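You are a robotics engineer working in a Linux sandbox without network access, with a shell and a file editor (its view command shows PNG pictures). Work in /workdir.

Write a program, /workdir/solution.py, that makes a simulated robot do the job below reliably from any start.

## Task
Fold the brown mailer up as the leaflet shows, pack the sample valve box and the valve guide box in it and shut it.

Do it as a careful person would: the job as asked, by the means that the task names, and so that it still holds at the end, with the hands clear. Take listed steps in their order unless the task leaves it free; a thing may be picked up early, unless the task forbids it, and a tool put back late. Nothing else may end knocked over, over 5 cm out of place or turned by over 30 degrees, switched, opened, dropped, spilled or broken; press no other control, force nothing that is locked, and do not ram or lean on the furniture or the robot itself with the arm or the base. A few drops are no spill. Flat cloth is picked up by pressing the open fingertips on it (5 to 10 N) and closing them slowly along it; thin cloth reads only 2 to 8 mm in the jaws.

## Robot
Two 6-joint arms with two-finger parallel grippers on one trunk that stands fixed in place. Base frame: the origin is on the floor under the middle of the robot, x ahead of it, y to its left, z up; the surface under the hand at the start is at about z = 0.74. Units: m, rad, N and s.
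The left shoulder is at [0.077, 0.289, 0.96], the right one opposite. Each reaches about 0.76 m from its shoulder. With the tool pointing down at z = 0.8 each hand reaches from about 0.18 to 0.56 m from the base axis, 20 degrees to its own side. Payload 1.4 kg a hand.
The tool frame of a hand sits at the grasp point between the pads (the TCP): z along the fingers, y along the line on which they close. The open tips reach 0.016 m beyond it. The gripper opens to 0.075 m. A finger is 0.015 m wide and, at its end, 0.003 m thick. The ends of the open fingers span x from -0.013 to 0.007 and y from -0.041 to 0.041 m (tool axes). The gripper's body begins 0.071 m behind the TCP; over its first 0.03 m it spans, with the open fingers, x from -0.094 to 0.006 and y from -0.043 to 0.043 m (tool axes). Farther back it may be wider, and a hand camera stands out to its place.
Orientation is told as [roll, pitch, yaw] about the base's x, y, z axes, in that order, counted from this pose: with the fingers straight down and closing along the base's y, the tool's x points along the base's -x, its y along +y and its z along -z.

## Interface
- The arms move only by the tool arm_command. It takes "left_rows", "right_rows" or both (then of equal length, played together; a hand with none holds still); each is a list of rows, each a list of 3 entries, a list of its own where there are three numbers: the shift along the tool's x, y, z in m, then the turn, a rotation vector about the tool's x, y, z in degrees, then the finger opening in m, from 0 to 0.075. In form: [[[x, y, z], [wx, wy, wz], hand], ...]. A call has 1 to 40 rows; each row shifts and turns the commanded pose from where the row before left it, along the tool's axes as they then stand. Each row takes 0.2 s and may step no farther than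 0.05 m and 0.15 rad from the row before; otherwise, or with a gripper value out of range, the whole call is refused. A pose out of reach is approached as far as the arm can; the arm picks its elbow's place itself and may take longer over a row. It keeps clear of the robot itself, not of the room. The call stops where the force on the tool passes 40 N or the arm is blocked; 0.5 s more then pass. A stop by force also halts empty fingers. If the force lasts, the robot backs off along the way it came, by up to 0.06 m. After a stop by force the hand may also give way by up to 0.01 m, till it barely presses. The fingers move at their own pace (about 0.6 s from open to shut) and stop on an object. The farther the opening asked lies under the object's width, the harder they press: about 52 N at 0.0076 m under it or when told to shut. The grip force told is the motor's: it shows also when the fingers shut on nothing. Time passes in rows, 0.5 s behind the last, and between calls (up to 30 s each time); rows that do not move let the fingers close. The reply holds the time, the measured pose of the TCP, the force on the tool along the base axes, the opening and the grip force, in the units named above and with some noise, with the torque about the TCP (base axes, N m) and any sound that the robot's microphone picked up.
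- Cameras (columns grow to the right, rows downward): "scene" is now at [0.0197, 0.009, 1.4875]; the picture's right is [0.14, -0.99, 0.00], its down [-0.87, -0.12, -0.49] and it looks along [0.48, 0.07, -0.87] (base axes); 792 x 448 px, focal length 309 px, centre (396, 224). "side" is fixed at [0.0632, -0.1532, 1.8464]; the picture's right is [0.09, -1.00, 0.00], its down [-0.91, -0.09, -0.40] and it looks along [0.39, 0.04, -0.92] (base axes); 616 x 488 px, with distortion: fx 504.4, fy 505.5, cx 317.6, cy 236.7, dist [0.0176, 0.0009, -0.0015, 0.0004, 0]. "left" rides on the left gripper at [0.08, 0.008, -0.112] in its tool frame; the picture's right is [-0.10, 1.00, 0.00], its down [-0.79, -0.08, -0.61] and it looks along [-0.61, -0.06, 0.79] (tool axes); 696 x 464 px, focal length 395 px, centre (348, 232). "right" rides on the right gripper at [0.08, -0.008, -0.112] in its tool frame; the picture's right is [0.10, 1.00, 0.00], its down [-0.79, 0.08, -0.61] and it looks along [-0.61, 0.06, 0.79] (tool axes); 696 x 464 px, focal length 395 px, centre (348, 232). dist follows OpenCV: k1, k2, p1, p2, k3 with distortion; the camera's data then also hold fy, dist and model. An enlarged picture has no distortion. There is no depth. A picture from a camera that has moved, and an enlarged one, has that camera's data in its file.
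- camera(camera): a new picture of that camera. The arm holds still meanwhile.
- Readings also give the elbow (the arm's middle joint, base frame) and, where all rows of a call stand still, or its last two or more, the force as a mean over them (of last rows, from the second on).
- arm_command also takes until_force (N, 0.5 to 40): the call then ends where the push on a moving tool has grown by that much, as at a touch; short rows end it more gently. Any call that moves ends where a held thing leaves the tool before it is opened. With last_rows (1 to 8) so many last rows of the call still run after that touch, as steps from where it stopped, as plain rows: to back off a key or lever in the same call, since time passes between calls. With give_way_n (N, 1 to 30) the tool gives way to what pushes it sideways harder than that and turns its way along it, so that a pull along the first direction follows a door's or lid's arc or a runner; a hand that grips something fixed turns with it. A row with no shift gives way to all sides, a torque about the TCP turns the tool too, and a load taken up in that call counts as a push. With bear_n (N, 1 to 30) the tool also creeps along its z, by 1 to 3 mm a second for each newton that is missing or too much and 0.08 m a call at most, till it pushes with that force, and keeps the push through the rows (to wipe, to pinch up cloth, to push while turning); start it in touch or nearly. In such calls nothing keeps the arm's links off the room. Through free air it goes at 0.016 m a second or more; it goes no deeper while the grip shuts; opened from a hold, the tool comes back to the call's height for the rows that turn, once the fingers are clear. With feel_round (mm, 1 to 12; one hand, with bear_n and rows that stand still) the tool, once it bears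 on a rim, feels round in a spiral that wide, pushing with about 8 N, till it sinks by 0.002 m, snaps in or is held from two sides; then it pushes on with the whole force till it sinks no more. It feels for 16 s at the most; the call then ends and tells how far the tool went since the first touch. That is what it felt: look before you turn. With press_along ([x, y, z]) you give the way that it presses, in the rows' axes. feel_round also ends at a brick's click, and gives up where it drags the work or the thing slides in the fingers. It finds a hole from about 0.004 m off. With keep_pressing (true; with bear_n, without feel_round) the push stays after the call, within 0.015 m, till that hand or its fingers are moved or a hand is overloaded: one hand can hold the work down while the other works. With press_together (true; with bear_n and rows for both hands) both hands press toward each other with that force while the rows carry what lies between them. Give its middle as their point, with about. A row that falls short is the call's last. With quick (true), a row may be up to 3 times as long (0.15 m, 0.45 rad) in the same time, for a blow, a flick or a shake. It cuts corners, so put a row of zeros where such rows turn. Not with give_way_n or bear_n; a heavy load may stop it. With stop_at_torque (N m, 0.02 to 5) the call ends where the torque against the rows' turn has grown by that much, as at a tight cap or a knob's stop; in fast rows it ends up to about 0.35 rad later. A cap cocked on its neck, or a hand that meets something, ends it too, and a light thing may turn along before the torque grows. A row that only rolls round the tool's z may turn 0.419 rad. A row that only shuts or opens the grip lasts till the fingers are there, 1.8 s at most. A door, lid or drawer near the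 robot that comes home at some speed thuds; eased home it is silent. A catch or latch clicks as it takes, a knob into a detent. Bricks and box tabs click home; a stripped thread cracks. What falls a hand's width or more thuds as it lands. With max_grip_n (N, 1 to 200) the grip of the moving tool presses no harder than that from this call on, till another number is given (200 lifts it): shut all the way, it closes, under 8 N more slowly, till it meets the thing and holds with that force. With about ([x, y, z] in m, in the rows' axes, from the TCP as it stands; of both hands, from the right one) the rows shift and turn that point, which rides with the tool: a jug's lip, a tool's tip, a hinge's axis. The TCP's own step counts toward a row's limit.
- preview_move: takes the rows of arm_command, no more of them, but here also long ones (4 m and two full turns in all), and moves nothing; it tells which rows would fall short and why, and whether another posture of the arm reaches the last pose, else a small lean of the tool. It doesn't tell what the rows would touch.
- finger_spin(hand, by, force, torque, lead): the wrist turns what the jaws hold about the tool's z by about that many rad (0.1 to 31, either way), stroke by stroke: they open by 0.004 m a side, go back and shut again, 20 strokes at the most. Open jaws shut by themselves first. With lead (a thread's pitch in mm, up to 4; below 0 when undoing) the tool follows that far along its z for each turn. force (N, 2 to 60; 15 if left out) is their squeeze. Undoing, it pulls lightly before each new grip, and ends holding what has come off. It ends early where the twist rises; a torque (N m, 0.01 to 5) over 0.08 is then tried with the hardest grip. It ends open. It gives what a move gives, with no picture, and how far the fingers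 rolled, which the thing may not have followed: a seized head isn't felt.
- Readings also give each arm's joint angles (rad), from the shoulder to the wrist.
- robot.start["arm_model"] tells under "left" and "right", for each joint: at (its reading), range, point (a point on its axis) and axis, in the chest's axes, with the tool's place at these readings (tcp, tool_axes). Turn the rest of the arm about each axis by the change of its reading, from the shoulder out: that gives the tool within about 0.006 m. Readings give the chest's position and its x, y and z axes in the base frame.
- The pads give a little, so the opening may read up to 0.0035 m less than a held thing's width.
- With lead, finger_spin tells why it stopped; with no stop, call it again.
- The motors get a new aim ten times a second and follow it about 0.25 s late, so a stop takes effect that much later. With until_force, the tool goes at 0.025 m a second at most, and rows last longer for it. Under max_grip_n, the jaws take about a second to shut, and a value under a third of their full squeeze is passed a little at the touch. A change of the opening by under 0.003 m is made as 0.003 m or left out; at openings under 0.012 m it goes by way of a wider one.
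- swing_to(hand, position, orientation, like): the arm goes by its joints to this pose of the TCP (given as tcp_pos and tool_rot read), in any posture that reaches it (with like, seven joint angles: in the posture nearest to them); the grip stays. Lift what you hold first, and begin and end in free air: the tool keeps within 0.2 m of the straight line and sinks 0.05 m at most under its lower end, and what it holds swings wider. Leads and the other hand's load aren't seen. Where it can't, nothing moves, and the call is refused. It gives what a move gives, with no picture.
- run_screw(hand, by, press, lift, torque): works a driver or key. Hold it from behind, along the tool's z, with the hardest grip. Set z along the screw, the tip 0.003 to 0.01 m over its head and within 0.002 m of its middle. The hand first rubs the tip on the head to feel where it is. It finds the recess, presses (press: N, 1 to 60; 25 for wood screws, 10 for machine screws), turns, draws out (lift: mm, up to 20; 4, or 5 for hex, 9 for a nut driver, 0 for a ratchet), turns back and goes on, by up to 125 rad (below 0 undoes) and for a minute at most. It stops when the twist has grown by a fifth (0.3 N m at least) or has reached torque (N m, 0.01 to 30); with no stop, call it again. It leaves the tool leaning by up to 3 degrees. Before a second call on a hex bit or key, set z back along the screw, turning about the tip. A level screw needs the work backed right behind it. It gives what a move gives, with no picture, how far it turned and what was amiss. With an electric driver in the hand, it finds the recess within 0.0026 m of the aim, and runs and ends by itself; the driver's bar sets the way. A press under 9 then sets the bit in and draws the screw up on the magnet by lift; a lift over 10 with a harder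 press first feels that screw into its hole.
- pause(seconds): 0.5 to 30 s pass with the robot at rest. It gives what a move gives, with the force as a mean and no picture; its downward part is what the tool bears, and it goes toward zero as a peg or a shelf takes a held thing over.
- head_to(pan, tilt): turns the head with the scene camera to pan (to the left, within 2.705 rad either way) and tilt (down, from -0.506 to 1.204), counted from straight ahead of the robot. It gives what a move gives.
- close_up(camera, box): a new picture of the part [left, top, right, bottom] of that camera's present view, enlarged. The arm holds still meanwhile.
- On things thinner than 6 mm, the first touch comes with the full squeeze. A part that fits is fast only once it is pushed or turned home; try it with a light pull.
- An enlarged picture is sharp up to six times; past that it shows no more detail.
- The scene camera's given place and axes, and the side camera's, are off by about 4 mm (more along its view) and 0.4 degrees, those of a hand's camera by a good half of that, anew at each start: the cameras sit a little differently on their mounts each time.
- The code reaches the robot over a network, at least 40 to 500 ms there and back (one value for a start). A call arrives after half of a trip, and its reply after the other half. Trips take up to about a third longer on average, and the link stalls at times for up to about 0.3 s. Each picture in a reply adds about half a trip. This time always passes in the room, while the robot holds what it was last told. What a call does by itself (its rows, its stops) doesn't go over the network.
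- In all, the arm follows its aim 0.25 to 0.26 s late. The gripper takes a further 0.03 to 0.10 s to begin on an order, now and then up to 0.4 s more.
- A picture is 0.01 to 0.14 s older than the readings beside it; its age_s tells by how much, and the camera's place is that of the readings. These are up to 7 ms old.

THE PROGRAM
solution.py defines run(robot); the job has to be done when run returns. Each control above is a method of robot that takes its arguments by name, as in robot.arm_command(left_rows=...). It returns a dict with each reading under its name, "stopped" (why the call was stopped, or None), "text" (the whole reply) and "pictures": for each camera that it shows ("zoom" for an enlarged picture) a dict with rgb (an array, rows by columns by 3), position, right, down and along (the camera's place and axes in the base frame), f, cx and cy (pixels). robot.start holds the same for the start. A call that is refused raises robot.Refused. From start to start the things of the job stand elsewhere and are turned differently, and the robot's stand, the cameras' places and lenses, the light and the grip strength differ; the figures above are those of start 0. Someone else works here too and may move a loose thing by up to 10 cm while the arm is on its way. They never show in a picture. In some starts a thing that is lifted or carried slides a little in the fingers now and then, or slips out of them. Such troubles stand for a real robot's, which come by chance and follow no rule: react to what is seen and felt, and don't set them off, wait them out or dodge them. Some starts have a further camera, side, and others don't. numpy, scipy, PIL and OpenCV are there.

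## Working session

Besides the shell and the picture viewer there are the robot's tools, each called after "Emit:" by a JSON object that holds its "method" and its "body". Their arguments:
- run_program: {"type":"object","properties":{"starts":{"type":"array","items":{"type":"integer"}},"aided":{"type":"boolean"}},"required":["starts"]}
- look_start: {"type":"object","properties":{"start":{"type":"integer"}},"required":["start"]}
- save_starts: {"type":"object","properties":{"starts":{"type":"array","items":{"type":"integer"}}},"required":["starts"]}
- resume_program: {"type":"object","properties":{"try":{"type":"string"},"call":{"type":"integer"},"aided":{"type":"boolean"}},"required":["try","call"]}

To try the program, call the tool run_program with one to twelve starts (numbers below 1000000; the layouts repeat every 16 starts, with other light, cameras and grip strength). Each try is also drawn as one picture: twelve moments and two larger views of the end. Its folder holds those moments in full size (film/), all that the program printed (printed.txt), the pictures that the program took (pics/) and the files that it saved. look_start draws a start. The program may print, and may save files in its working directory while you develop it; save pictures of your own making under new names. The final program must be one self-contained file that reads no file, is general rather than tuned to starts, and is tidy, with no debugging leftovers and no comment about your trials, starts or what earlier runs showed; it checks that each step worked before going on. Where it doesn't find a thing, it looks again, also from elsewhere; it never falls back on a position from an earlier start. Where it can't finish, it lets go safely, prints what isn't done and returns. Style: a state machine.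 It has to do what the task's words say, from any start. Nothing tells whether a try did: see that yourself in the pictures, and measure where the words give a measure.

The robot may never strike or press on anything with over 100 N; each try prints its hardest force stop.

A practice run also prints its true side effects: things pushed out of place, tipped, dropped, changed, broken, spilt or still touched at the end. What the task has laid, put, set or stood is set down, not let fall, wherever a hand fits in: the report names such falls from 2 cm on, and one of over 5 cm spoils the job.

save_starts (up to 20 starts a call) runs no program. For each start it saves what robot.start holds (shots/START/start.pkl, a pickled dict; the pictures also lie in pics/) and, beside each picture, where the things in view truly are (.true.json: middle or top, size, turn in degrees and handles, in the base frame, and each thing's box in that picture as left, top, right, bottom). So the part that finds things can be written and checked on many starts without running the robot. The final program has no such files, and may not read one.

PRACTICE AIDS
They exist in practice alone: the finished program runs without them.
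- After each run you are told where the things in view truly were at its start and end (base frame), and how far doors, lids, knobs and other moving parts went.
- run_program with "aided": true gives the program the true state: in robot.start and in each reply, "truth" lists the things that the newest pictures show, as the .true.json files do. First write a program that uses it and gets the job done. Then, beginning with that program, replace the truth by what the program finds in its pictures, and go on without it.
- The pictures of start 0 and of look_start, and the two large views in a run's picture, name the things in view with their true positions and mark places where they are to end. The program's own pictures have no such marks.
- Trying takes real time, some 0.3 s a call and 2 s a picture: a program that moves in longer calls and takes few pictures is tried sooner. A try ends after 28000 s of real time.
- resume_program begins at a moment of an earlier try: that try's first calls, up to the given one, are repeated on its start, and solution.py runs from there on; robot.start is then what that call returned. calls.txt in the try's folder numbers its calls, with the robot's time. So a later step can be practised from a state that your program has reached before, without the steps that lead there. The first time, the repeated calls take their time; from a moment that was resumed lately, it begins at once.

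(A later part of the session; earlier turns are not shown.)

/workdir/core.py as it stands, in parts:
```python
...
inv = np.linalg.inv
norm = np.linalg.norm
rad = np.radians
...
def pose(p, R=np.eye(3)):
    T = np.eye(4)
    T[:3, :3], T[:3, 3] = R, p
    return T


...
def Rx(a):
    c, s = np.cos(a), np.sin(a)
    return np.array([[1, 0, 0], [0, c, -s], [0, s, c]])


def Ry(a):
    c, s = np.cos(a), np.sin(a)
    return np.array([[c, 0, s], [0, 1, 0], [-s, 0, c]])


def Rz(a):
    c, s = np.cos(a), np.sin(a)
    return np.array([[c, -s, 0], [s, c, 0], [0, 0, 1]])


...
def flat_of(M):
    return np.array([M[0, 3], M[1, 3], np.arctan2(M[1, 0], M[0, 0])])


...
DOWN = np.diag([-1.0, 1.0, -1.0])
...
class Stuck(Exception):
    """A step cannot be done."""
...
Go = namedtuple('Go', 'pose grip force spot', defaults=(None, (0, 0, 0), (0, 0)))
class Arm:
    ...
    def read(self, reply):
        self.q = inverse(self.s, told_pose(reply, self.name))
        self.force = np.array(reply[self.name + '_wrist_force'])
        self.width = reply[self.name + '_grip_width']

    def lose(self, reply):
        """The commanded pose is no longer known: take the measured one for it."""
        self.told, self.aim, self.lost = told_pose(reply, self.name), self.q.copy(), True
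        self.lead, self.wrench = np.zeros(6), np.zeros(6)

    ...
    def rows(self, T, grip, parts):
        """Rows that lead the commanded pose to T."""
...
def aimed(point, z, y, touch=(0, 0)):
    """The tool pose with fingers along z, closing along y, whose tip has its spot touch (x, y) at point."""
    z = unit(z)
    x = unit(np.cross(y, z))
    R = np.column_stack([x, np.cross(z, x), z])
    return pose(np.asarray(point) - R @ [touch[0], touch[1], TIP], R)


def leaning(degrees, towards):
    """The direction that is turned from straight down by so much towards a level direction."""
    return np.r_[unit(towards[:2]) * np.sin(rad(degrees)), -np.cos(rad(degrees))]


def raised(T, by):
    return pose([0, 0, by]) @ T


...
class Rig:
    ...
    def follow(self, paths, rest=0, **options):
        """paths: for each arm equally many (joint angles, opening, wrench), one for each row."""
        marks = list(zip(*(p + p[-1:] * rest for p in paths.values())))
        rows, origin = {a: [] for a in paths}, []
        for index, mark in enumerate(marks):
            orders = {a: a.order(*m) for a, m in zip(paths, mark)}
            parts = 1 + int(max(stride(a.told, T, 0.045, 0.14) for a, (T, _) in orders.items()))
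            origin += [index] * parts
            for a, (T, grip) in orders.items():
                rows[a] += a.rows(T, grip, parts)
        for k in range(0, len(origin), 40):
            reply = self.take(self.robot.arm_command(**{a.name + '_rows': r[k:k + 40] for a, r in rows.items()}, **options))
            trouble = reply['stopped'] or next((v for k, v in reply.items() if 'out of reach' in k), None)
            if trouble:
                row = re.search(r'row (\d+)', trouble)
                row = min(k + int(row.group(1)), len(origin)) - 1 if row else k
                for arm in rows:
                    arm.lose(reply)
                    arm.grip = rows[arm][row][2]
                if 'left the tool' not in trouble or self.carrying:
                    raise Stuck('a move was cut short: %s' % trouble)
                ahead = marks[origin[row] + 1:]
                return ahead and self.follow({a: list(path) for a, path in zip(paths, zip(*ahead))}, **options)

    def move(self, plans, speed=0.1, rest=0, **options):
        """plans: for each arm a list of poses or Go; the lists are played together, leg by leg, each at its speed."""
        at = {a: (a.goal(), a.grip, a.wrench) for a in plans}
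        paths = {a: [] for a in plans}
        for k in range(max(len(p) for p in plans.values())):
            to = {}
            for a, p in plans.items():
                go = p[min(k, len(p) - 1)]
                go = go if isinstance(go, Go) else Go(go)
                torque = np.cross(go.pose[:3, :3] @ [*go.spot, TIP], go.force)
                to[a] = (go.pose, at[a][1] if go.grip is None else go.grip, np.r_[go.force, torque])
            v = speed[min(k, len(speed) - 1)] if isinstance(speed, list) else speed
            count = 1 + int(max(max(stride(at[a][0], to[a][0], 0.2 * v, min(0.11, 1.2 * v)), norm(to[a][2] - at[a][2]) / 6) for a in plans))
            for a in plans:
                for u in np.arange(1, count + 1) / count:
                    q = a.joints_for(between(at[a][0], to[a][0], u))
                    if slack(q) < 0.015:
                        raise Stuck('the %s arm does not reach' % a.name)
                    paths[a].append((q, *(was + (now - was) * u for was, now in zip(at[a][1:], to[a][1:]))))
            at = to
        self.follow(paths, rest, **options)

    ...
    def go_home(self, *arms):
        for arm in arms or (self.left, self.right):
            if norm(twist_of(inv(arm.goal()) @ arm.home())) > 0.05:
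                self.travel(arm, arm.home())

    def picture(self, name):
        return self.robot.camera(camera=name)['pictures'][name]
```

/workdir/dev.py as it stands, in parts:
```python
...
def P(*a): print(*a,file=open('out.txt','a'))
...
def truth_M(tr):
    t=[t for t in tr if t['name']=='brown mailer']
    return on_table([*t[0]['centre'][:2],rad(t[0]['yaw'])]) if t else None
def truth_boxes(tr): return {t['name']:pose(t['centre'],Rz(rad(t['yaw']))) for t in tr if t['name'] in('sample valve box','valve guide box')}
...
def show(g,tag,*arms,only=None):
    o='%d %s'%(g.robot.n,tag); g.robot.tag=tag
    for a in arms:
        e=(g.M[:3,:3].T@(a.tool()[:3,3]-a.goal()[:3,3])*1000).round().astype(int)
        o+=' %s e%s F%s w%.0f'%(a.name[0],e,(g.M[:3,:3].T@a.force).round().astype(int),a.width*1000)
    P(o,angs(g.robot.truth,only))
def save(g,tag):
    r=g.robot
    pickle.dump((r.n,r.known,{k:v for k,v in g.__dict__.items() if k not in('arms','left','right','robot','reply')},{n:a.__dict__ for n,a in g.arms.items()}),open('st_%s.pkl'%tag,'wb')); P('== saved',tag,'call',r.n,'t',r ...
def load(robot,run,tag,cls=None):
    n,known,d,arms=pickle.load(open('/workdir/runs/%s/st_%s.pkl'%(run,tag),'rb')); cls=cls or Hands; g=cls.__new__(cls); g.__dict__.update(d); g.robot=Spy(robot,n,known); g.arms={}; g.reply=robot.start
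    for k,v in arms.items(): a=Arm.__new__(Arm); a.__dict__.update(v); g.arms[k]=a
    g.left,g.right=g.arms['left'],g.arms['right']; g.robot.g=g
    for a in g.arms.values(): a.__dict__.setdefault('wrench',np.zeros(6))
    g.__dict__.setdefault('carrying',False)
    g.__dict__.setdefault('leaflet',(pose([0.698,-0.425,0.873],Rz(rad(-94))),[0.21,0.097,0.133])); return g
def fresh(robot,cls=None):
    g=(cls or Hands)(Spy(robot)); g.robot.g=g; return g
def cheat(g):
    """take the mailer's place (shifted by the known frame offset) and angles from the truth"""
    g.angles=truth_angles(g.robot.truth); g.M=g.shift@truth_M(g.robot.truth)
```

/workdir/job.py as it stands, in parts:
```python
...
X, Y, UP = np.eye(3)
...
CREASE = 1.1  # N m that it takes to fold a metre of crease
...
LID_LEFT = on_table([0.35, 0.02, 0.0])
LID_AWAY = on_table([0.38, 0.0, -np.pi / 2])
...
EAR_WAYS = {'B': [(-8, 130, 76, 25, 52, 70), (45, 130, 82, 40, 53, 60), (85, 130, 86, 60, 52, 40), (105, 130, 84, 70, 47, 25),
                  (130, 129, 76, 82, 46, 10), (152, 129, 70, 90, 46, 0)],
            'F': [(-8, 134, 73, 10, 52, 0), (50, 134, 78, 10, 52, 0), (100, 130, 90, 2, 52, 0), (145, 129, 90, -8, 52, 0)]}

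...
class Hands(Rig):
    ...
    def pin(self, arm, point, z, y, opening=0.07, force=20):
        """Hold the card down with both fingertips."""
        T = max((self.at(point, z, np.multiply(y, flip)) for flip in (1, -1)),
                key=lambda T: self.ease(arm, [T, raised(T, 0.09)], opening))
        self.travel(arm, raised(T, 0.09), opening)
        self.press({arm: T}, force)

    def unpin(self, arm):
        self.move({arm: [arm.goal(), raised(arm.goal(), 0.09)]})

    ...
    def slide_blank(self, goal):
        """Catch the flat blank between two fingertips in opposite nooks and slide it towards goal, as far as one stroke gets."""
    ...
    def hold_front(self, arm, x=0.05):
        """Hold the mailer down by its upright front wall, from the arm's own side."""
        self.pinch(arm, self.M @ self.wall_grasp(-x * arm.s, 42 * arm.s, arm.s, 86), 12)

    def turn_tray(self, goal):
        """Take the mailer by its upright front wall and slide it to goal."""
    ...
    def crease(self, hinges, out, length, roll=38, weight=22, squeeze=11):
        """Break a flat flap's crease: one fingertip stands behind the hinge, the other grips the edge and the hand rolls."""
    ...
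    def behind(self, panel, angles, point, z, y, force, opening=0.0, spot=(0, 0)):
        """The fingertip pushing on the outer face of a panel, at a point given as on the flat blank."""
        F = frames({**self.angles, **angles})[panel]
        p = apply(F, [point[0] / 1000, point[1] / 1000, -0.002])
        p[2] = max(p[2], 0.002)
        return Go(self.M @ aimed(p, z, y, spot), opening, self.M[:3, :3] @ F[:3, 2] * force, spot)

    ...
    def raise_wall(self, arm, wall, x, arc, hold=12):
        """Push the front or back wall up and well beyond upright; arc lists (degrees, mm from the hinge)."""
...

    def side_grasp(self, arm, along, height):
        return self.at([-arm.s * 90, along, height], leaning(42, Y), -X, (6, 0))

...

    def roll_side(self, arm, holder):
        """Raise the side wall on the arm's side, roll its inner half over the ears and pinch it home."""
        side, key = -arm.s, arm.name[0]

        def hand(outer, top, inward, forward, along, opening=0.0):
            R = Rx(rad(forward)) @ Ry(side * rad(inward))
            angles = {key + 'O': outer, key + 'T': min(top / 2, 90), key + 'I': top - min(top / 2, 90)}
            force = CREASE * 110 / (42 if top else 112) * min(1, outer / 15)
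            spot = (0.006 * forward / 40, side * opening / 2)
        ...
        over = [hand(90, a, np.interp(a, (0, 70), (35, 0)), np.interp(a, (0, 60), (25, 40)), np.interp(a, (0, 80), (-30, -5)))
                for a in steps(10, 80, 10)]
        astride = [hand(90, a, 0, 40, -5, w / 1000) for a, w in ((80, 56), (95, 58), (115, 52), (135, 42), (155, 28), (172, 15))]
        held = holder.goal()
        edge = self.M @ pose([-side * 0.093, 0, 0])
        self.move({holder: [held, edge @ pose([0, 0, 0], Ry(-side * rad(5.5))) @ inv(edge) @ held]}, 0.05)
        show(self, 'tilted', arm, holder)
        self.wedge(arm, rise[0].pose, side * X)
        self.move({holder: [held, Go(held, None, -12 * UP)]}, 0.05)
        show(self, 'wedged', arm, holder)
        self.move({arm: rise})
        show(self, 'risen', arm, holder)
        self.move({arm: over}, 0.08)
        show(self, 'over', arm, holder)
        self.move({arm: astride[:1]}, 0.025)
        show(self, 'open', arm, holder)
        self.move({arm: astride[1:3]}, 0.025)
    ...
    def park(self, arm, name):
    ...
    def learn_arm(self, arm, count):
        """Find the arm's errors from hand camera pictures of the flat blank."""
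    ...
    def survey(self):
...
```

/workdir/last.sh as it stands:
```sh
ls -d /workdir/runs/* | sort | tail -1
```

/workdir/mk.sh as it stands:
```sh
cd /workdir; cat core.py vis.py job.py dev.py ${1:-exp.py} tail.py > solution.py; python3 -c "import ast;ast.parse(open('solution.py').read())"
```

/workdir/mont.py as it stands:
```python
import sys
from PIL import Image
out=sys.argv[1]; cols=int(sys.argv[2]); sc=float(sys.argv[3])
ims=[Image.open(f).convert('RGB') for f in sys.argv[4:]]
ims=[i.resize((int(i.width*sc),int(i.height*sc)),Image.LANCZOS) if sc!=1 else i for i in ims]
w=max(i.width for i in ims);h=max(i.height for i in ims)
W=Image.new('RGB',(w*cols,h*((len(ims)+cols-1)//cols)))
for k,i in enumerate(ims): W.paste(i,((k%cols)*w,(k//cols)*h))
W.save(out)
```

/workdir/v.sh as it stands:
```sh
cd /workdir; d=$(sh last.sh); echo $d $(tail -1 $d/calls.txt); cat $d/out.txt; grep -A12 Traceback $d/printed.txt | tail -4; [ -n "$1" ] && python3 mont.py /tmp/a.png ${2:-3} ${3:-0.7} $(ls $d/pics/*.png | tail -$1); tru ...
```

```bash
cd /workdir
for r in 025 029 030; do echo "--- $r"; sed -n '/^def run(robot)/,/^_run=run/p' runs/${r}_start13/solution.py; done
```

```text
--- 025
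def run(robot):
    g=fresh(robot); L,R=g.left,g.right
    g.survey(); P('M',flat_of(g.M),flat_of(truth_M(g.robot.truth)))
    g.shift=g.M@inv(truth_M(g.robot.truth)); g.boxes={k:g.shift@v for k,v in truth_boxes(g.robot.truth).items()}
    for a in(L,R): P('cal',g.learn_arm(a,4),a.errors[:12])
    g.park(L,'sample valve box'); g.go_home(L); g.park(R,'valve guide box'); show(g,'parked'); save(g,'P')
    for k in range(3):
        d=flat_of(inv(LID_LEFT)@g.M)
        if norm(d[:2])<0.015 and abs(d[2])<0.06: break
        g.drag(LID_LEFT); P('bel',flat_of(g.M)); show(g,'drag'); g.go_home(); g.survey(); P('seen',flat_of(g.M)); show(g,'drag')
    for a in(L,R): P('cal',g.learn_arm(a,8),a.errors[:12])
    g.picture('scene'); g.shift=g.M@inv(truth_M(g.robot.truth)); save(g,'A')
_run=run
def run(robot):
    import traceback
    try: _run(robot)
    except Exception as e: P('EXC',type(e).__name__,str(e)[:200],[(f.name,f.lineno) for f in traceback.extract_tb(e.__traceback__)][1:5])
--- 029
def run(robot):
    g=load(robot,'025_start13','P'); L,R=g.left,g.right
    def look(tag):
        g._t=tag; g.picture('scene'); cheat(g); show(g,tag)
    for k in range(2):
        d=flat_of(inv(LID_LEFT)@g.M)
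        if norm(d[:2])<0.015 and abs(d[2])<0.06: break
        g.slide_blank(LID_LEFT); P('bel',flat_of(g.M)); g.go_home(); g.survey(); P('seen',flat_of(g.M)); show(g,'drag')
    for a in(L,R): P('cal',g.learn_arm(a,8),a.errors[:12])
    g.picture('scene'); g.shift=g.M@inv(truth_M(g.robot.truth)); save(g,'A')
    g.crease([(35,-56.5),(-35,-56.5)],(0,-1),63,weight=22,squeeze=11); g.go_home(); look('Fcrease')
    g.crease([(0,229.1),(30,229.1),(-30,229.1)],(0,1),56,weight=22,squeeze=11); g.go_home(); look('Tcrease'); save(g,'C')
    g.pin(L,(0,35,3),leaning(35,-Y),X); show(g,'pin',L)
    g.raise_wall(R,'F',35,[(0,48),(160,46)]); show(g,'F',L,R); g.go_home(R); g.unpin(L); g.go_home(L); look('Fdone'); save(g,'F')
    g.pin(R,(188,0,3),leaning(40,Y),X,0.03); show(g,'pin',R)
    g.raise_wall(L,'B',45,[(0,208),(80,205),(100,55),(160,50)]); show(g,'B',L,R); g.go_home(L); g.unpin(R); g.go_home(R); look('Bdone'); save(g,'B')
    g.turn_tray(LID_AWAY); g.go_home(); look('turned'); save(g,'T')
    for a in(R,L):
        h=g.other(a); g.pin(h,(48*a.s,0,3),leaning(35,-a.s*X),Y,0.015)
        for w in 'BF': g.fold_ear(a,w); show(g,'ear',L,R)
        g.go_home(a); g.unpin(h); g.go_home(h); look('ears'); save(g,'E'+a.name[0])
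_run=run
def run(robot):
    import traceback
    try: _run(robot)
    except Exception as e: P('EXC',type(e).__name__,str(e)[:200],[(f.name,f.lineno) for f in traceback.extract_tb(e.__traceback__)][1:5])
--- 030
def run(robot):
    g=load(robot,'029_start13','C'); L,R=g.left,g.right
    def look(tag):
        g._t=tag; g.picture('scene'); cheat(g); show(g,tag)
    g.pin(L,(0,12,3),leaning(45,-Y),X); show(g,'pin',L)
    g.raise_wall(R,'F',35,[(0,48),(160,46)]); show(g,'F',L,R); g.go_home(R); g.unpin(L); g.go_home(L); look('Fdone'); save(g,'F')
    g.pin(R,(188,0,3),leaning(40,Y),X,0.03); show(g,'pin',R)
    g.raise_wall(L,'B',45,[(0,208),(80,205),(100,55),(160,50)]); show(g,'B',L,R); g.go_home(L); g.unpin(R); g.go_home(R); look('Bdone'); save(g,'B')
    g.turn_tray(LID_AWAY); g.go_home(); look('turned'); save(g,'T')
    for a in(R,L):
        h=g.other(a); g.pin(h,(48*a.s,0,3),leaning(35,-a.s*X),Y,0.015)
        for w in 'BF': g.fold_ear(a,w); show(g,'ear',L,R)
        g.go_home(a); g.unpin(h); g.go_home(h); look('ears'); save(g,'E'+a.name[0])
_run=run
def run(robot):
    import traceback
    try: _run(robot)
    except Exception as e: P('EXC',type(e).__name__,str(e)[:200],[(f.name,f.lineno) for f in traceback.extract_tb(e.__traceback__)][1:5])
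```

```bash
cd /workdir; python3 - <<'E'
import json
for n in range(16):
    t=json.load(open('shots/%d/pics/000_scene.true.json'%n)); t=t if isinstance(t,list) else t['things']
    s=''
    for x in t:
        if x['name'] in('brown mailer','sample valve box','valve guide box') or 'leaflet' in x['name']: s+=' %s(%d %d %d)'%(x['name'][:7],x['centre'][0]*1e3,x['centre'][1]*1e3,x['yaw'])
    print(n,s)
print([x for x in t if 'leaflet' in x['name']])
E
cat > exp1.py <<'E'
def run(robot):
    g=fresh(robot); L,R=g.left,g.right
    def look(tag):
        g._t=tag; g.picture('scene'); cheat(g); show(g,tag)
    g.survey(); P('M',flat_of(g.M),flat_of(truth_M(g.robot.truth)))
    g.shift=g.M@inv(truth_M(g.robot.truth)); g.boxes={k:g.shift@v for k,v in truth_boxes(g.robot.truth).items()}
    for t in g.robot.truth:
        if 'leaflet' in t['name']: g.leaflet=(pose(t['centre'],Rz(rad(t['yaw']))),[0.21,0.097,0.133])
    for a in(L,R): P('cal',g.learn_arm(a,4))
    g.park(L,'sample valve box'); g.go_home(L); g.park(R,'valve guide box'); show(g,'parked'); save(g,'P')
    for k in range(3):
        d=flat_of(inv(LID_LEFT)@g.M)
        if norm(d[:2])<0.015 and abs(d[2])<0.06: break
        g.slide_blank(LID_LEFT); P('bel',flat_of(g.M)); g.go_home(); g.survey(); P('seen',flat_of(g.M)); show(g,'drag')
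    for a in(L,R): P('cal',g.learn_arm(a,8))
    g.picture('scene'); g.shift=g.M@inv(truth_M(g.robot.truth)); save(g,'A')
    g.crease([(35,-56.5),(-35,-56.5)],(0,-1),63); g.go_home(); look('Fcrease')
    g.crease([(0,229.1),(30,229.1),(-30,229.1)],(0,1),56); g.go_home(); look('Tcrease'); save(g,'C')
    g.pin(L,(0,12,3),leaning(45,-Y),X); show(g,'pin',L)
    g.raise_wall(R,'F',35,[(0,48),(160,46)]); show(g,'F',L,R); g.go_home(R); g.unpin(L); g.go_home(L); look('Fdone'); save(g,'F')
    g.pin(R,(188,0,3),leaning(40,Y),X,0.03); show(g,'pin',R)
    g.raise_wall(L,'B',45,[(0,208),(80,205),(100,55),(160,50)]); show(g,'B',L,R); g.go_home(L); g.unpin(R); g.go_home(R); look('Bdone'); save(g,'B')
    g.turn_tray(LID_AWAY); g.go_home(); look('turned'); save(g,'T')
E
sh mk.sh exp1.py; for n in 2 3 6 10; do python3 fake.py $n | tail -1; done
```

```text
0  brown m(468 -64 -82) sample (404 295 165) valve g(571 -332 -49)
1  brown m(476 66 -39) sample (257 328 30) valve g(419 -259 136)
2  brown m(381 63 -63) sample (395 394 124) valve g(493 -234 101)
3  brown m(282 46 -86) sample (536 305 127) valve g(460 -167 -13) leaflet(682 -322 -100)
4  brown m(426 -85 -56) sample (669 147 160) valve g(477 -324 -16)
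5  brown m(410 -50 -72) sample (256 89 73) valve g(455 -380 31)
6  brown m(441 103 -87) sample (578 282 -176) valve g(533 -206 33)
7  brown m(390 144 -69) sample (395 434 -119) valve g(361 -266 99)
8  brown m(345 128 149) sample (356 435 -161) valve g(296 -176 -48)
9  brown m(433 45 -58) sample (431 348 109) valve g(335 -307 174)
10  brown m(293 -166 -81) sample (432 115 147) valve g(346 -527 93)
11  brown m(387 43 -86) sample (586 235 29) valve g(466 -313 67)
12  brown m(342 71 -81) sample (601 302 163) valve g(408 -299 -175)
13  brown m(356 -43 -91) sample (353 221 -167) valve g(416 -375 103)
14  brown m(502 -74 41) sample (352 293 -154) valve g(436 -313 -121)
15  brown m(402 -87 -9) sample (408 255 -16) valve g(482 -282 -44)
[]
dry run ok
STUCK the hands do not reach the blank [('run', 1051), ('slide_blank', 670)]
dry run ok
dry run ok
```

Emit:
{"method": "run_program", "body": {"starts": [2,6,10], "aided": true}}

```text
start 2: the program ran to its end; ended at 403 s after 161 calls; force stops 0; side effects: none; picture: runs/037_start2/film.png
truly, at the start (base frame, m): brown mailer middle [0.381, 0.063, 0.741], turned -63.0 degrees; sample valve box middle [0.395, 0.394, 0.757], turned 124.0 degrees; brown mailer inside top [0.385, 0.065, 0.743], turned -63.0 degrees; valve guide box middle [0.493, -0.234, 0.75], turned 101.0 degrees; brown mailer left wall top middle [0.309, 0.205, 0.741], turned to 0.0 degrees (shut 90.0, open 0.0); brown mailer left outer wall middle [0.325, 0.174, 0.741], turned to -0.0 degrees (shut 90.0, open 0.0); brown mailer left inner wall middle [0.293, 0.236, 0.741], turned to 0.0 degrees (shut 90.0, open 0.0); brown mailer left front ear middle [0.252, 0.126, 0.741], turned to -0.0 degrees (shut 90.0, open 0.0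); brown mailer right front ear middle [0.356, -0.079, 0.741], turned to -0.0 degrees (shut 90.0, open 0.0); brown mailer front wall middle [0.303, 0.023, 0.741], turned to 0.0 degrees (shut 90.0, open 0.0); brown mailer left back ear middle [0.406, 0.204, 0.741], turned to 0.0 degrees (shut 90.0, open 0.0); brown mailer right outer wall middle [0.438, -0.049, 0.741], turned to -0.0 degrees (shut 90.0, open 0.0); brown mailer right wall top middle [0.454, -0.08, 0.741], turned to 0.0 degrees (shut 90.0, open 0.0); brown mailer back wall middle [0.46, 0.103, 0.741], turned to -0.0 degrees (shut 90.0, open 0.0); brown mailer right inner wall middle [0.469, -0.11, 0.741], turned to 0.0 degrees (shut 90.0, open 0.0); brown mailer left lid wing middle [0.489, 0.236, 0.741], turned to 0.0 degrees (shut 90.0, open 0.0)
truly, at the end (base frame, m): brown mailer middle [0.338, 0.021, 0.742], turned -2.0 degrees; sample valve box middle [0.523, 0.439, 0.757], turned 157.0 degrees; brown mailer inside top [0.338, 0.025, 0.743], turned -2.0 degrees; valve guide box middle [0.485, -0.244, 0.75], turned 101.0 degrees; brown mailer right inner wall middle [0.532, 0.014, 0.742], turned to 0.1 degrees (shut 90.0, open 0.0); brown mailer right wall top middle [0.498, 0.016, 0.742], turned to -0.1 degrees (shut 90.0, open 0.0); brown mailer right outer wall middle [0.463, 0.017, 0.742], turned to 0.0 degrees (shut 90.0, open 0.0); brown mailer right front ear middle [0.451, -0.043, 0.771], turned to -0.4 degrees (shut 90.0, open 0.0); brown mailer right back ear middle [0.456, 0.104, 0.742], turned to 0.0 degrees (shut 90.0, open 0.0); brown mailer front wall middle [0.336, -0.039, 0.773], turned to 84.3 degrees (shut 90.0, open 0.0); brown mailer right lid wing middle [0.449, 0.192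, 0.742], turned to 0.1 degrees (shut 90.0, open 0.0); brown mailer back wall middle [0.341, 0.109, 0.742], turned to -0.0 degrees (shut 90.0, open 0.0); brown mailer lid middle [0.343, 0.195, 0.742], turned to -0.0 degrees (shut 90.0, open 0.0); brown mailer left front ear middle [0.221, -0.035, 0.771], turned to -0.4 degrees (shut 90.0, open 0.0); brown mailer left outer wall middle [0.213, 0.025, 0.741], turned to -0.4 degrees (shut 90.0, open 0.0); brown mailer left back ear middle [0.226, 0.111, 0.741], turned to 0.0 degrees (shut 90.0, open 0.0)
truly, parts that move: brown mailer left wall top turns from 90 (shut) to 0 (open) degrees: 0 at the start, 0 to 0 on the way, 0 at the end; brown mailer left outer wall turns from 90 (shut) to 0 (open) degrees: -0 at the start, -0.6 to -0 on the way, -0.4 at the end; brown mailer left inner wall turns from 90 (shut) to 0 (open) degrees: 0 at the start, 0 to 0 on the way, 0 at the end; brown mailer left front ear turns from 90 (shut) to 0 (open) degrees: -0 at the start, -14.6 to -0 on the way, -0.4 at the end; brown mailer right front ear turns from 90 (shut) to 0 (open) degrees: -0 at the start, -14.6 to -0 on the way, -0.4 at the end; brown mailer front wall turns from 90 (shut) to 0 (open) degrees: 0 at the start, 0 to 141.9 on the way, 84.3 at the end; brown mailer left back ear turns from 90 (shut) to 0 (open) degrees: 0 at the start, 0 to 0 on the way, 0 at the end; brown mailer right outer wall turns from 90 (shut) to 0 (open) degrees: -0 at the start, -0 to -0 on the way, 0 at the end

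start 6: the program ran to its end; ended at 532 s after 184 calls; force stops 0; side effects: none; picture: runs/037_start6/film.png
truly, at the start (base frame, m): brown mailer middle [0.441, 0.103, 0.741], turned -87.0 degrees; sample valve box middle [0.578, 0.282, 0.757], turned -176.0 degrees; brown mailer inside top [0.445, 0.103, 0.743], turned -87.0 degrees; valve guide box middle [0.533, -0.206, 0.75], turned 33.0 degrees; brown mailer left inner wall middle [0.431, 0.297, 0.741], turned to 0.0 degrees (shut 90.0, open 0.0); brown mailer left wall top middle [0.433, 0.263, 0.741], turned to 0.0 degrees (shut 90.0, open 0.0); brown mailer left front ear middle [0.349, 0.213, 0.741], turned to -0.0 degrees (shut 90.0, open 0.0); brown mailer left outer wall middle [0.435, 0.228, 0.741], turned to -0.0 degrees (shut 90.0, open 0.0); brown mailer right inner wall middle [0.452, -0.091, 0.741], turned to 0.0 degrees (shut 90.0, open 0.0)
truly, at the end (base frame, m): brown mailer middle [0.389, -0.002, 0.741], turned -90.0 degrees; sample valve box middle [0.541, 0.442, 0.757], turned -179.0 degrees; brown mailer inside top [0.393, -0.001, 0.743], turned -90.0 degrees; valve guide box middle [0.398, -0.472, 0.75], turned 0.0 degrees; brown mailer left inner wall middle [0.388, 0.193, 0.742], turned to -0.0 degrees (shut 90.0, open 0.0); brown mailer right inner wall middle [0.391, -0.196, 0.742], turned to 0.1 degrees (shut 90.0, open 0.0); brown mailer left wall top middle [0.388, 0.158, 0.742], turned to -0.0 degrees (shut 90.0, open 0.0); brown mailer right wall top middle [0.391, -0.161, 0.742], turned to -0.1 degrees (shut 90.0, open 0.0); brown mailer left front ear middle [0.321, 0.112, 0.77], turned to -10.8 degrees (shut 90.0, open 0.0); brown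 mailer right front ear middle [0.323, -0.117, 0.77], turned to -10.8 degrees (shut 90.0, open 0.0); brown mailer left lid wing middle [0.46, 0.104, 0.859], turned to 0.0 degrees (shut 90.0, open 0.0)
truly, parts that move: brown mailer left inner wall turns from 90 (shut) to 0 (open) degrees: 0 at the start, 0 to 0 on the way, -0 at the end; brown mailer left wall top turns from 90 (shut) to 0 (open) degrees: 0 at the start, 0 to 0 on the way, -0 at the end; brown mailer left front ear turns from 90 (shut) to 0 (open) degrees: -0 at the start, -25.2 to -0 on the way, -10.8 at the end; brown mailer left outer wall turns from 90 (shut) to 0 (open) degrees: -0 at the start, -0.1 to 0.1 on the way, 0.1 at the end; brown mailer right inner wall turns from 90 (shut) to 0 (open) degrees: 0 at the start, 0 to 0.2 on the way, 0.1 at the end; brown mailer left back ear turns from 90 (shut) to 0 (open) degrees: 0 at the start, -17.7 to 0 on the way, -5.4 at the end; brown mailer front wall turns from 90 (shut) to 0 (open) degrees: 0 at the start, 0 to 145.5 on the way, 78.8 at the end; brown mailer right front ear turns from 90 (shut) to 0 (open) degrees: -0 at the start, -25.2 to -0 on the way, -10.8 at the end

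start 10: the program ran to its end; ended at 521 s after 179 calls; force stops 0; side effects: none; picture: runs/037_start10/film.png
truly, at the start (base frame, m): brown mailer middle [0.293, -0.166, 0.741], turned -81.0 degrees; sample valve box middle [0.432, 0.115, 0.757], turned 147.0 degrees; brown mailer inside top [0.297, -0.165, 0.743], turned -81.0 degrees; valve guide box middle [0.346, -0.527, 0.75], turned 93.0 degrees; brown mailer right inner wall middle [0.324, -0.358, 0.741], turned to 0.0 degrees (shut 90.0, open 0.0); brown mailer right front ear middle [0.226, -0.293, 0.741], turned to -0.0 degrees (shut 90.0, open 0.0); brown mailer right wall top middle [0.318, -0.324, 0.741], turned to 0.0 degrees (shut 90.0, open 0.0); brown mailer right outer wall middle [0.313, -0.289, 0.741], turned to -0.0 degrees (shut 90.0, open 0.0); brown mailer left inner wall middle [0.263, 0.026, 0.741], turned to 0.0 degrees (shut 90.0, open 0.0); brown mailer left wall top middle [0.269, -0.008, 0.741], turned to 0.0 degrees (shut 90.0, open 0.0); brown mailer right back ear middle [0.397, -0.266, 0.741], turned to 0.0 degrees (shut 90.0, open 0.0); brown mailer front wall middle [0.207, -0.18, 0.741], turned to 0.0 degrees (shut 90.0, open 0.0); brown mailer left back ear middle [0.361, -0.039, 0.741], turned to 0.0 degrees (shut 90.0, open 0.0); brown mailer left outer wall middle [0.274, -0.042, 0.741], turned to -0.0 degrees (shut 90.0, open 0.0)
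truly, at the end (base frame, m): brown mailer middle [0.363, 0.01, 0.742], turned 1.0 degrees; sample valve box middle [0.532, 0.436, 0.757], turned 90.0 degrees; brown mailer inside top [0.363, 0.014, 0.743], turned 1.0 degrees; valve guide box middle [0.393, -0.478, 0.75], turned 180.0 degrees; brown mailer right inner wall middle [0.557, 0.013, 0.742], turned to 0.1 degrees (shut 90.0, open 0.0); brown mailer right wall top middle [0.523, 0.013, 0.742], turned to -0.2 degrees (shut 90.0, open 0.0); brown mailer right outer wall middle [0.488, 0.012, 0.742], turned to 0.0 degrees (shut 90.0, open 0.0); brown mailer right front ear middle [0.48, -0.075, 0.742], turned to 0.1 degrees (shut 90.0, open 0.0); brown mailer right back ear middle [0.477, 0.099, 0.742], turned to 0.1 degrees (shut 90.0, open 0.0); brown mailer right lid wing middle [0.466, 0.187, 0.742], turned to 0.1 degrees (shut 90.0, open 0.0); brown mailer front wall middle [0.365, -0.078, 0.742], turned to 0.0 degrees (shut 90.0, open 0.0); brown mailer back wall middle [0.362, 0.098, 0.742], turned to -0.0 degrees (shut 90.0, open 0.0); brown mailer lid middle [0.36, 0.185, 0.742], turned to -0.0 degrees (shut 90.0, open 0.0); brown mailer left outer wall middle [0.238, 0.008, 0.742], turned to 0.1 degrees (shut 90.0, open 0.0); brown mailer left front ear middle [0.25, -0.078, 0.742], turned to 0.0 degrees (shut 90.0, open 0.0); brown mailer left back ear middle [0.247, 0.095, 0.742], turned to 0.0 degrees (shut 90.0, open 0.0)
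truly, parts that move: brown mailer right inner wall turns from 90 (shut) to 0 (open) degrees: 0 at the start, 0 to 0.1 on the way, 0.1 at the end; brown mailer right front ear turns from 90 (shut) to 0 (open) degrees: -0 at the start, -0 to 0.1 on the way, 0.1 at the end; brown mailer right wall top turns from 90 (shut) to 0 (open) degrees: 0 at the start, -0.2 to 0.2 on the way, -0.2 at the end; brown mailer right outer wall turns from 90 (shut) to 0 (open) degrees: -0 at the start, -0 to 0.1 on the way, 0 at the end; brown mailer left inner wall turns from 90 (shut) to 0 (open) degrees: 0 at the start, 0 to 0 on the way, 0 at the end; brown mailer left wall top turns from 90 (shut) to 0 (open) degrees: 0 at the start, 0 to 0 on the way, 0 at the end; brown mailer right back ear turns from 90 (shut) to 0 (open) degrees: 0 at the start, 0 to 0.1 on the way, 0.1 at the end; brown mailer front wall turns from 90 (shut) to 0 (open) degrees: 0 at the start, 0 to 0.1 on the way, 0 at the end
```

```bash
cd /workdir; for d in $(ls -d runs/* | tail -3); do echo $d; cat $d/out.txt | cut -c1-170; done
```

```text
runs/037_start10
M [ 0.288 -0.162 -1.414] [ 0.293 -0.166 -1.414]
cal (4, np.float64(4.583683710224289))
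cal (4, np.float64(4.522521918785357))
53 parked M(293 -166 0)-81/0
== saved P call 53 t 147.9
bel [ 0.345  0.005 -0.118]
seen [ 0.391  0.06  -0.764]
66 drag M(397 56 1)-44/0
bel [0.35 0.02 0.  ]
seen [ 0.356  0.012 -0.011]
81 drag M(362 9 1)-1/0
cal (8, np.float64(8.680576731982063))
cal (8, np.float64(6.862847586989153))
== saved A call 133 t 379.4
145 Fcrease M(362 6 1)-1/0
157 Tcrease T=17 M(363 7 1)0/0
== saved C call 157 t 436.0
160 pin l e[-2  0  0] F[-1  0 20] w70 T=17 M(363 7 0)0/0
168 F l e[-3  1 -1] F[ 0  0 20] w70 r e[-4  0 -2] F[-1 -1 -1] w0 T=17 M(363 9 0)1/0
172 Fdone T=17 M(363 9 0)1/0
== saved F call 172 t 498.8
  ~ 179 stopped in row 7 (right hand) the arm was blocked (hand on something outside); the commanded pose is
EXC Stuck a move was cut short: stopped in row 7 (right hand): the arm was blocked (hand on something outside); the commanded pose is now the measured one [('run', 1058),
runs/037_start2
M [ 0.385  0.063 -1.099] [ 0.381  0.063 -1.1  ]
cal (4, np.float64(5.892377467597506))
cal (4, np.float64(6.052553390917392))
55 parked M(381 63 0)-63/0
== saved P call 55 t 140.3
bel [0.35 0.02 0.  ]
seen [ 0.34   0.016 -0.056]
68 drag M(336 15 1)-3/0
cal (8, np.float64(8.198472952703241))
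cal (8, np.float64(9.021197835416581))
== saved A call 119 t 286.2
128 Fcrease F=6 M(336 16 1)-3/0
139 Tcrease F=6 T=13 M(337 17 1)-3/0
== saved C call 139 t 331.2
144 pin l e[-3  1 -1] F[ 1 -2 18] w70 F=6 T=13 M(337 16 0)-3/0
151 F l e[-3  5 -1] F[ 0  2 22] w70 r e[ 1 -1  0] F[ 2 -1  0] w0 F=84 T=13 M(337 21 0)-2/0
155 Fdone F=84 T=13 M(337 20 1)-2/0
== saved F call 155 t 384.1
  ~ 161 stopped in row 7 (right hand) the arm was blocked (hand on something outside); the commanded pose is
EXC Stuck a move was cut short: stopped in row 7 (right hand): the arm was blocked (hand on something outside); the commanded pose is now the measured one [('run', 1058),
runs/037_start6
M [ 0.429  0.105 -1.514] [ 0.441  0.103 -1.518]
cal (4, np.float64(3.640746126291429))
cal (2, np.float64(3.9064002897411867))
44 parked M(441 103 0)-87/0
== saved P call 44 t 112.2
bel [ 0.363  0.034 -0.252]
seen [ 0.403  0.091 -0.801]
58 drag M(415 89 1)-46/0
bel [0.35 0.02 0.  ]
seen [ 0.342  0.017 -0.046]
73 drag M(354 14 1)-3/0
cal (8, np.float64(5.401018943585171))
cal (8, np.float64(10.574304485165866))
== saved A call 125 t 328.3
134 Fcrease F=17 M(354 13 1)-3/0
143 Tcrease F=17 T=17 M(354 15 1)-3/0
== saved C call 143 t 374.8
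147 pin l e[-2  0  1] F[ 0  1 22] w70 F=17 T=17 M(355 14 0)-3/0
155 F l e[-2  0  1] F[-2  2 23] w70 r e[-1 -1 -3] F[ 1  0 -1] w0 F=86 T=17 lFE=-11 rFE=-11 M(355 14 0)-3/0
159 Fdone F=86 T=17 lFE=-11 rFE=-11 M(355 14 0)-3/0
== saved F call 159 t 430.8
163 pin r e[-3 -3 -1] F[-3 -2 24] w30 F=86 T=17 lFE=-11 rFE=-11 M(355 14 1)-3/0
170 B l e[ 0  2 -2] F[ 1  0 -1] w0 r e[-2 -4 -1] F[-2 -2 22] w30 B=85 F=86 T=19 lBE=-5 lFE=-11 rBE=-5 rFE=-11 M(355 11 1)-2/0
175 Bdone B=85 F=86 T=19 lBE=-5 lFE=-11 rBE=-5 rFE=-11 M(355 11 1)-2/0
== saved B call 175 t 495.8
184 turned B=82 F=79 T=19 lBE=-5 lFE=-11 rBE=-5 rFE=-11 M(389 -2 0)-90/0
== saved T call 184 t 531.7
```

```bash
cd /workdir
python3 - <<'E'
s=open('/workdir/job.py').read()
a=s.index('    def side_grasp('); b=s.index('    def roll_side(')
s=s[:a]+s[b:]
s=s.replace("Go(held, None, -12 * UP)","Go(held, None, -16 * UP)").replace("(130, 129, 76, 82, 46, 10), (152, 129, 70, 90, 46, 0)","(125, 129, 77, 80, 46, 12), (142, 129, 71, 88, 46, 2)").replace("(145, 129, 90, -8, 52, 0)","(141, 129, 90, -7, 52, 0)")
open('/workdir/job.py','w').write(s)
E
cat > exp.py <<'E'
def run(robot):
    g=load(robot,'036_start13','G'); L,R=g.left,g.right
    O=['B','F','rO','rT','rI','rBE','rFE']
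    _s=show
    def sh(g,tag,*a,**k):
        _s(g,tag,*a,only=O)
        if tag in('over','closing'): save(g,tag)
    globals()['show']=sh
    g.hold_front(L,0.03); show(g,'held',L); save(g,'H')
    g.roll_side(R,L); show(g,'done')
E
sh mk.sh; python3 fake.py 13
```

```text
dry run ok
```

Emit:
{"method": "resume_program", "body": {"try": "036_start13", "call": 254, "aided": true}}

```text
start 13: the program ran to its end; ended at 761 s after 21 calls; force stops 0; side effects: sample box front is still touched; picture: runs/038_start13/film.png
truly, at the start (base frame, m): brown mailer middle [0.356, -0.043, 0.741], turned -91.0 degrees; sample valve box middle [0.353, 0.221, 0.757], turned -167.0 degrees; brown mailer inside top [0.36, -0.043, 0.743], turned -91.0 degrees; valve guide box middle [0.416, -0.375, 0.75], turned 103.0 degrees; brown mailer left front ear middle [0.27, 0.073, 0.741], turned to -0.0 degrees (shut 90.0, open 0.0); brown mailer left outer wall middle [0.357, 0.082, 0.741], turned to -0.0 degrees (shut 90.0, open 0.0); brown mailer left wall top middle [0.357, 0.117, 0.741], turned to 0.0 degrees (shut 90.0, open 0.0); brown mailer left inner wall middle [0.358, 0.151, 0.741], turned to 0.0 degrees (shut 90.0, open 0.0); brown mailer right front ear middle [0.268, -0.157, 0.741], turned to -0.0 degrees (shut 90.0, open 0.0); brown mailer right outer wall middle [0.354, -0.168, 0.741], turned to -0.0 degrees (shut 90.0, open 0.0); brown mailer right wall top middle [0.354, -0.203, 0.741], turned to 0.0 degrees (shut 90.0, open 0.0); brown mailer front wall middle [0.268, -0.042, 0.741], turned to 0.0 degrees (shut 90.0, open 0.0); brown mailer right inner wall middle [0.354, -0.237, 0.741], turned to 0.0 degrees (shut 90.0,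 open 0.0); brown mailer left back ear middle [0.444, 0.071, 0.741], turned to 0.0 degrees (shut 90.0, open 0.0); brown mailer right back ear middle [0.441, -0.159, 0.741], turned to 0.0 degrees (shut 90.0, open 0.0); brown mailer back wall middle [0.444, -0.044, 0.741], turned to -0.0 degrees (shut 90.0, open 0.0)
truly, at the end (base frame, m): brown mailer middle [0.372, 0.0, 0.742], turned -89.0 degrees; sample valve box middle [0.529, 0.435, 0.757], turned 158.0 degrees; brown mailer inside top [0.376, 0.0, 0.743], turned -89.0 degrees; valve guide box middle [0.386, -0.476, 0.75], turned 179.0 degrees; brown mailer front wall middle [0.313, -0.001, 0.773], turned to 86.2 degrees (shut 90.0, open 0.0); brown mailer left front ear middle [0.336, 0.089, 0.774], turned to 90.5 degrees (shut 90.0, open 0.0); brown mailer right inner wall middle [0.374, -0.104, 0.81], turned to 58.9 degrees (shut 90.0, open 0.0); brown mailer right front ear middle [0.34, -0.09, 0.774], turned to 89.3 degrees (shut 90.0, open 0.0); brown mailer right wall top middle [0.375, -0.132, 0.794], turned to 46.2 degrees (shut 90.0, open 0.0); brown mailer right outer wall middle [0.374, -0.113, 0.767], turned to 50.7 degrees (shut 90.0, open 0.0); brown mailer left back ear middle [0.405, 0.089, 0.774], turned to 95.8 degrees (shut 90.0, open 0.0); brown mailer right back ear middle [0.409, -0.09, 0.775], turned to 87.4 degrees (shut 90.0, open 0.0); brown mailer left outer wall middle [0.369, 0.125, 0.742], turned to 0.6 degrees (shut 90.0, open 0.0); brown mailer right lid wing middle [0.442, -0.103, 0.86], turned to 1.5 degrees (shut 90.0, open 0.0); brown mailer back wall middle [0.432, 0.002, 0.773], turned to 83.9 degrees (shut 90.0, open 0.0); brown mailer lid middle [0.44, 0.002, 0.859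], turned to 1.0 degrees (shut 90.0, open 0.0)
truly, parts that move: brown mailer left front ear turns from 90 (shut) to 0 (open) degrees: -0 at the start, -0 to 90.6 on the way, 90.5 at the end; brown mailer left outer wall turns from 90 (shut) to 0 (open) degrees: -0 at the start, -0 to 5.1 on the way, 0.6 at the end; brown mailer left wall top turns from 90 (shut) to 0 (open) degrees: 0 at the start, 0 to 0.3 on the way, 0.3 at the end; brown mailer left inner wall turns from 90 (shut) to 0 (open) degrees: 0 at the start, 0 to 0 on the way, 0 at the end; brown mailer right front ear turns from 90 (shut) to 0 (open) degrees: -0 at the start, -0 to 93.2 on the way, 89.3 at the end; brown mailer right outer wall turns from 90 (shut) to 0 (open) degrees: -0 at the start, -0 to 90.5 on the way, 50.7 at the end; brown mailer right wall top turns from 90 (shut) to 0 (open) degrees: 0 at the start, -0.2 to 74.1 on the way, 46.2 at the end; brown mailer front wall turns from 90 (shut) to 0 (open) degrees: 0 at the start, 0 to 86.2 on the way, 86.2 at the end
```

```bash
cd /workdir; sh v.sh
```

```text
/workdir/runs/038_start13 275 761.0 s arm_command
260 held l e[-2 -4 -4] F[ 1  0 10] w3 B=84 F=86 rBE=97 rFE=92 M(375 -1 1)-88/0
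== saved H call 260 t 728.0
261 tilted r e[0 1 4] F[0 0 0] w0 l e[-2 -2 -1] F[ 2  2 -2] w3 B=84 F=86 rBE=97 rFE=92 M(374 1 10)-89/5
266 wedged r e[10  8  0] F[5 1 4] w0 l e[-5 -8 -4] F[-1  1 16] w3 B=84 F=86 rBE=97 rFE=92 rO=2 M(373 4 1)-88/0
267 risen r e[-1  1  1] F[1 3 0] w0 l e[-5 -8 -4] F[-2 -1 19] w3 B=84 F=86 rBE=97 rFE=92 rI=6 rO=82 rT=7 M(373 4 1)-88/0
268 over r e[ 4 -4 -6] F[ 1 -1  2] w0 l e[-5 -8 -4] F[-1 -1 17] w3 B=84 F=86 rBE=97 rFE=93 rI=12 rO=90 rT=66 M(373 4 0)-88/0
== saved over call 268 t 747.3
269 open r e[-2 -2 -3] F[-1  0  0] w56 l e[-5 -8 -4] F[-1 -1 19] w3 B=84 F=86 rBE=97 rFE=92 rI=10 rO=87 rT=72 M(373 4 1)-88/0
270 astride r e[ 0 -2 -1] F[-1 -1  5] w52 l e[-5 -8 -4] F[-1 -1 18] w3 B=84 F=86 rBE=99 rFE=92 rI=40 rO=87 rT=74 M(373 4 0)-88/0
  ~ 271 stopped in row 8 (right hand) the held thing left the tool; the commanded pose is now the measured o
271 closing r e[-1  0  0] F[ 0 -1  0] w15 l e[-3 -1  0] F[-1 -1  0] w3 B=84 F=86 rBE=90 rFE=90 rI=98 rO=90 rT=73 M(375 3 1)-88/0
== saved closing call 271 t 754.4
272 pinched r e[-5  3  6] F[-2 -2  5] w12 l e[-3 -1 -1] F[ 0  0 -1] w3 B=84 F=86 rBE=90 rFE=90 rI=105 rO=90 rT=70 M(376 4 1)-88/0
273 slid r e[-6  3  4] F[-1  0 10] w13 l e[-3 -1 -1] F[0 1 0] w3 B=84 F=86 rBE=90 rFE=90 rI=105 rO=90 rT=70 M(376 4 1)-88/0
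275 done B=84 F=86 rBE=87 rFE=89 rI=59 rO=51 rT=46 M(372 0 1)-89/0
```

```bash
cd /workdir
python3 - <<'E'
s=open('/workdir/core.py').read()
a=s.index("                for arm in rows:\n                    arm.lose"); b=s.index('    def move(')
s=s[:a]+'''                holds = {a: (a.aim, a.grip, a.wrench) for a in self.arms.values() if a not in rows and a.wrench.any()}
                for arm in self.arms.values() if reply['stopped'] else rows:
                    arm.lose(reply)
                for arm in rows:
                    arm.grip = rows[arm][row][2]
                if 'left the tool' not in trouble or self.carrying:
                    raise Stuck('a move was cut short: %s' % trouble)
                ahead = marks[min(origin[row] + 1, len(marks) - 1):]
                paths = {a: list(path) for a, path in zip(paths, zip(*ahead))}
                return self.follow({**paths, **{a: [hold] * len(ahead) for a, hold in holds.items()}}, **options)

'''+s[b:]
open('/workdir/core.py','w').write(s)
E
grep -h "stopped" -r runs/038_start13/calls.txt | head -3
cat > exp.py <<'E'
def run(robot):
    g=load(robot,'038_start13','over'); L,R=g.left,g.right
    O=['B','F','rO','rT','rI','rBE','rFE']
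    def sh(tag): show(g,tag,a,h,only=O)
    a=R; h=L; side=1; key='r'
    def hand(T,I,d,inward=0,opening=0.0):
        Rr=Rx(rad(40))@Ry(side*rad(inward))
        return g.behind('rI',{'rO':90,'rT':T,'rI':I},(163+d,-5),Rr@-UP,Rr@-X,CREASE*110/d,opening/1000,(0.006,side*opening/2000))
    g.move({a:[hand(65,15,40,0,56)]},0.025); sh('open')
    g.move({a:[hand(75,20,38,0,56),hand(80,35,38,0,50)]},0.025); sh('astride')
    g.move({a:[hand(80,55,38,0,39),hand(80,75,38,0,26),hand(75,95,38,0,15)]},0.025); sh('closing')
    T=g.M@aimed([0.088,-0.005,0.028],leaning(40,Y),-X,(0.006,0))
    g.move({a:[Go(T,0.0)]},rest=7,max_grip_n=30); sh('pinched'); save(g,'pin')
    for z,f in ((2,8),(4,16),(6,22),(9,26),(12,28)):
        g.move({a:[Go(raised(T,-z/1000),None,-f*UP)]},0.02,rest=1,max_grip_n=22); sh('down%d'%z)
    g.move({a:[Go(raised(T,-z/1000),0.04)]},rest=3,max_grip_n=200); sh('open')
E
sh mk.sh; python3 fake.py 13
```

```text
dry run ok
```

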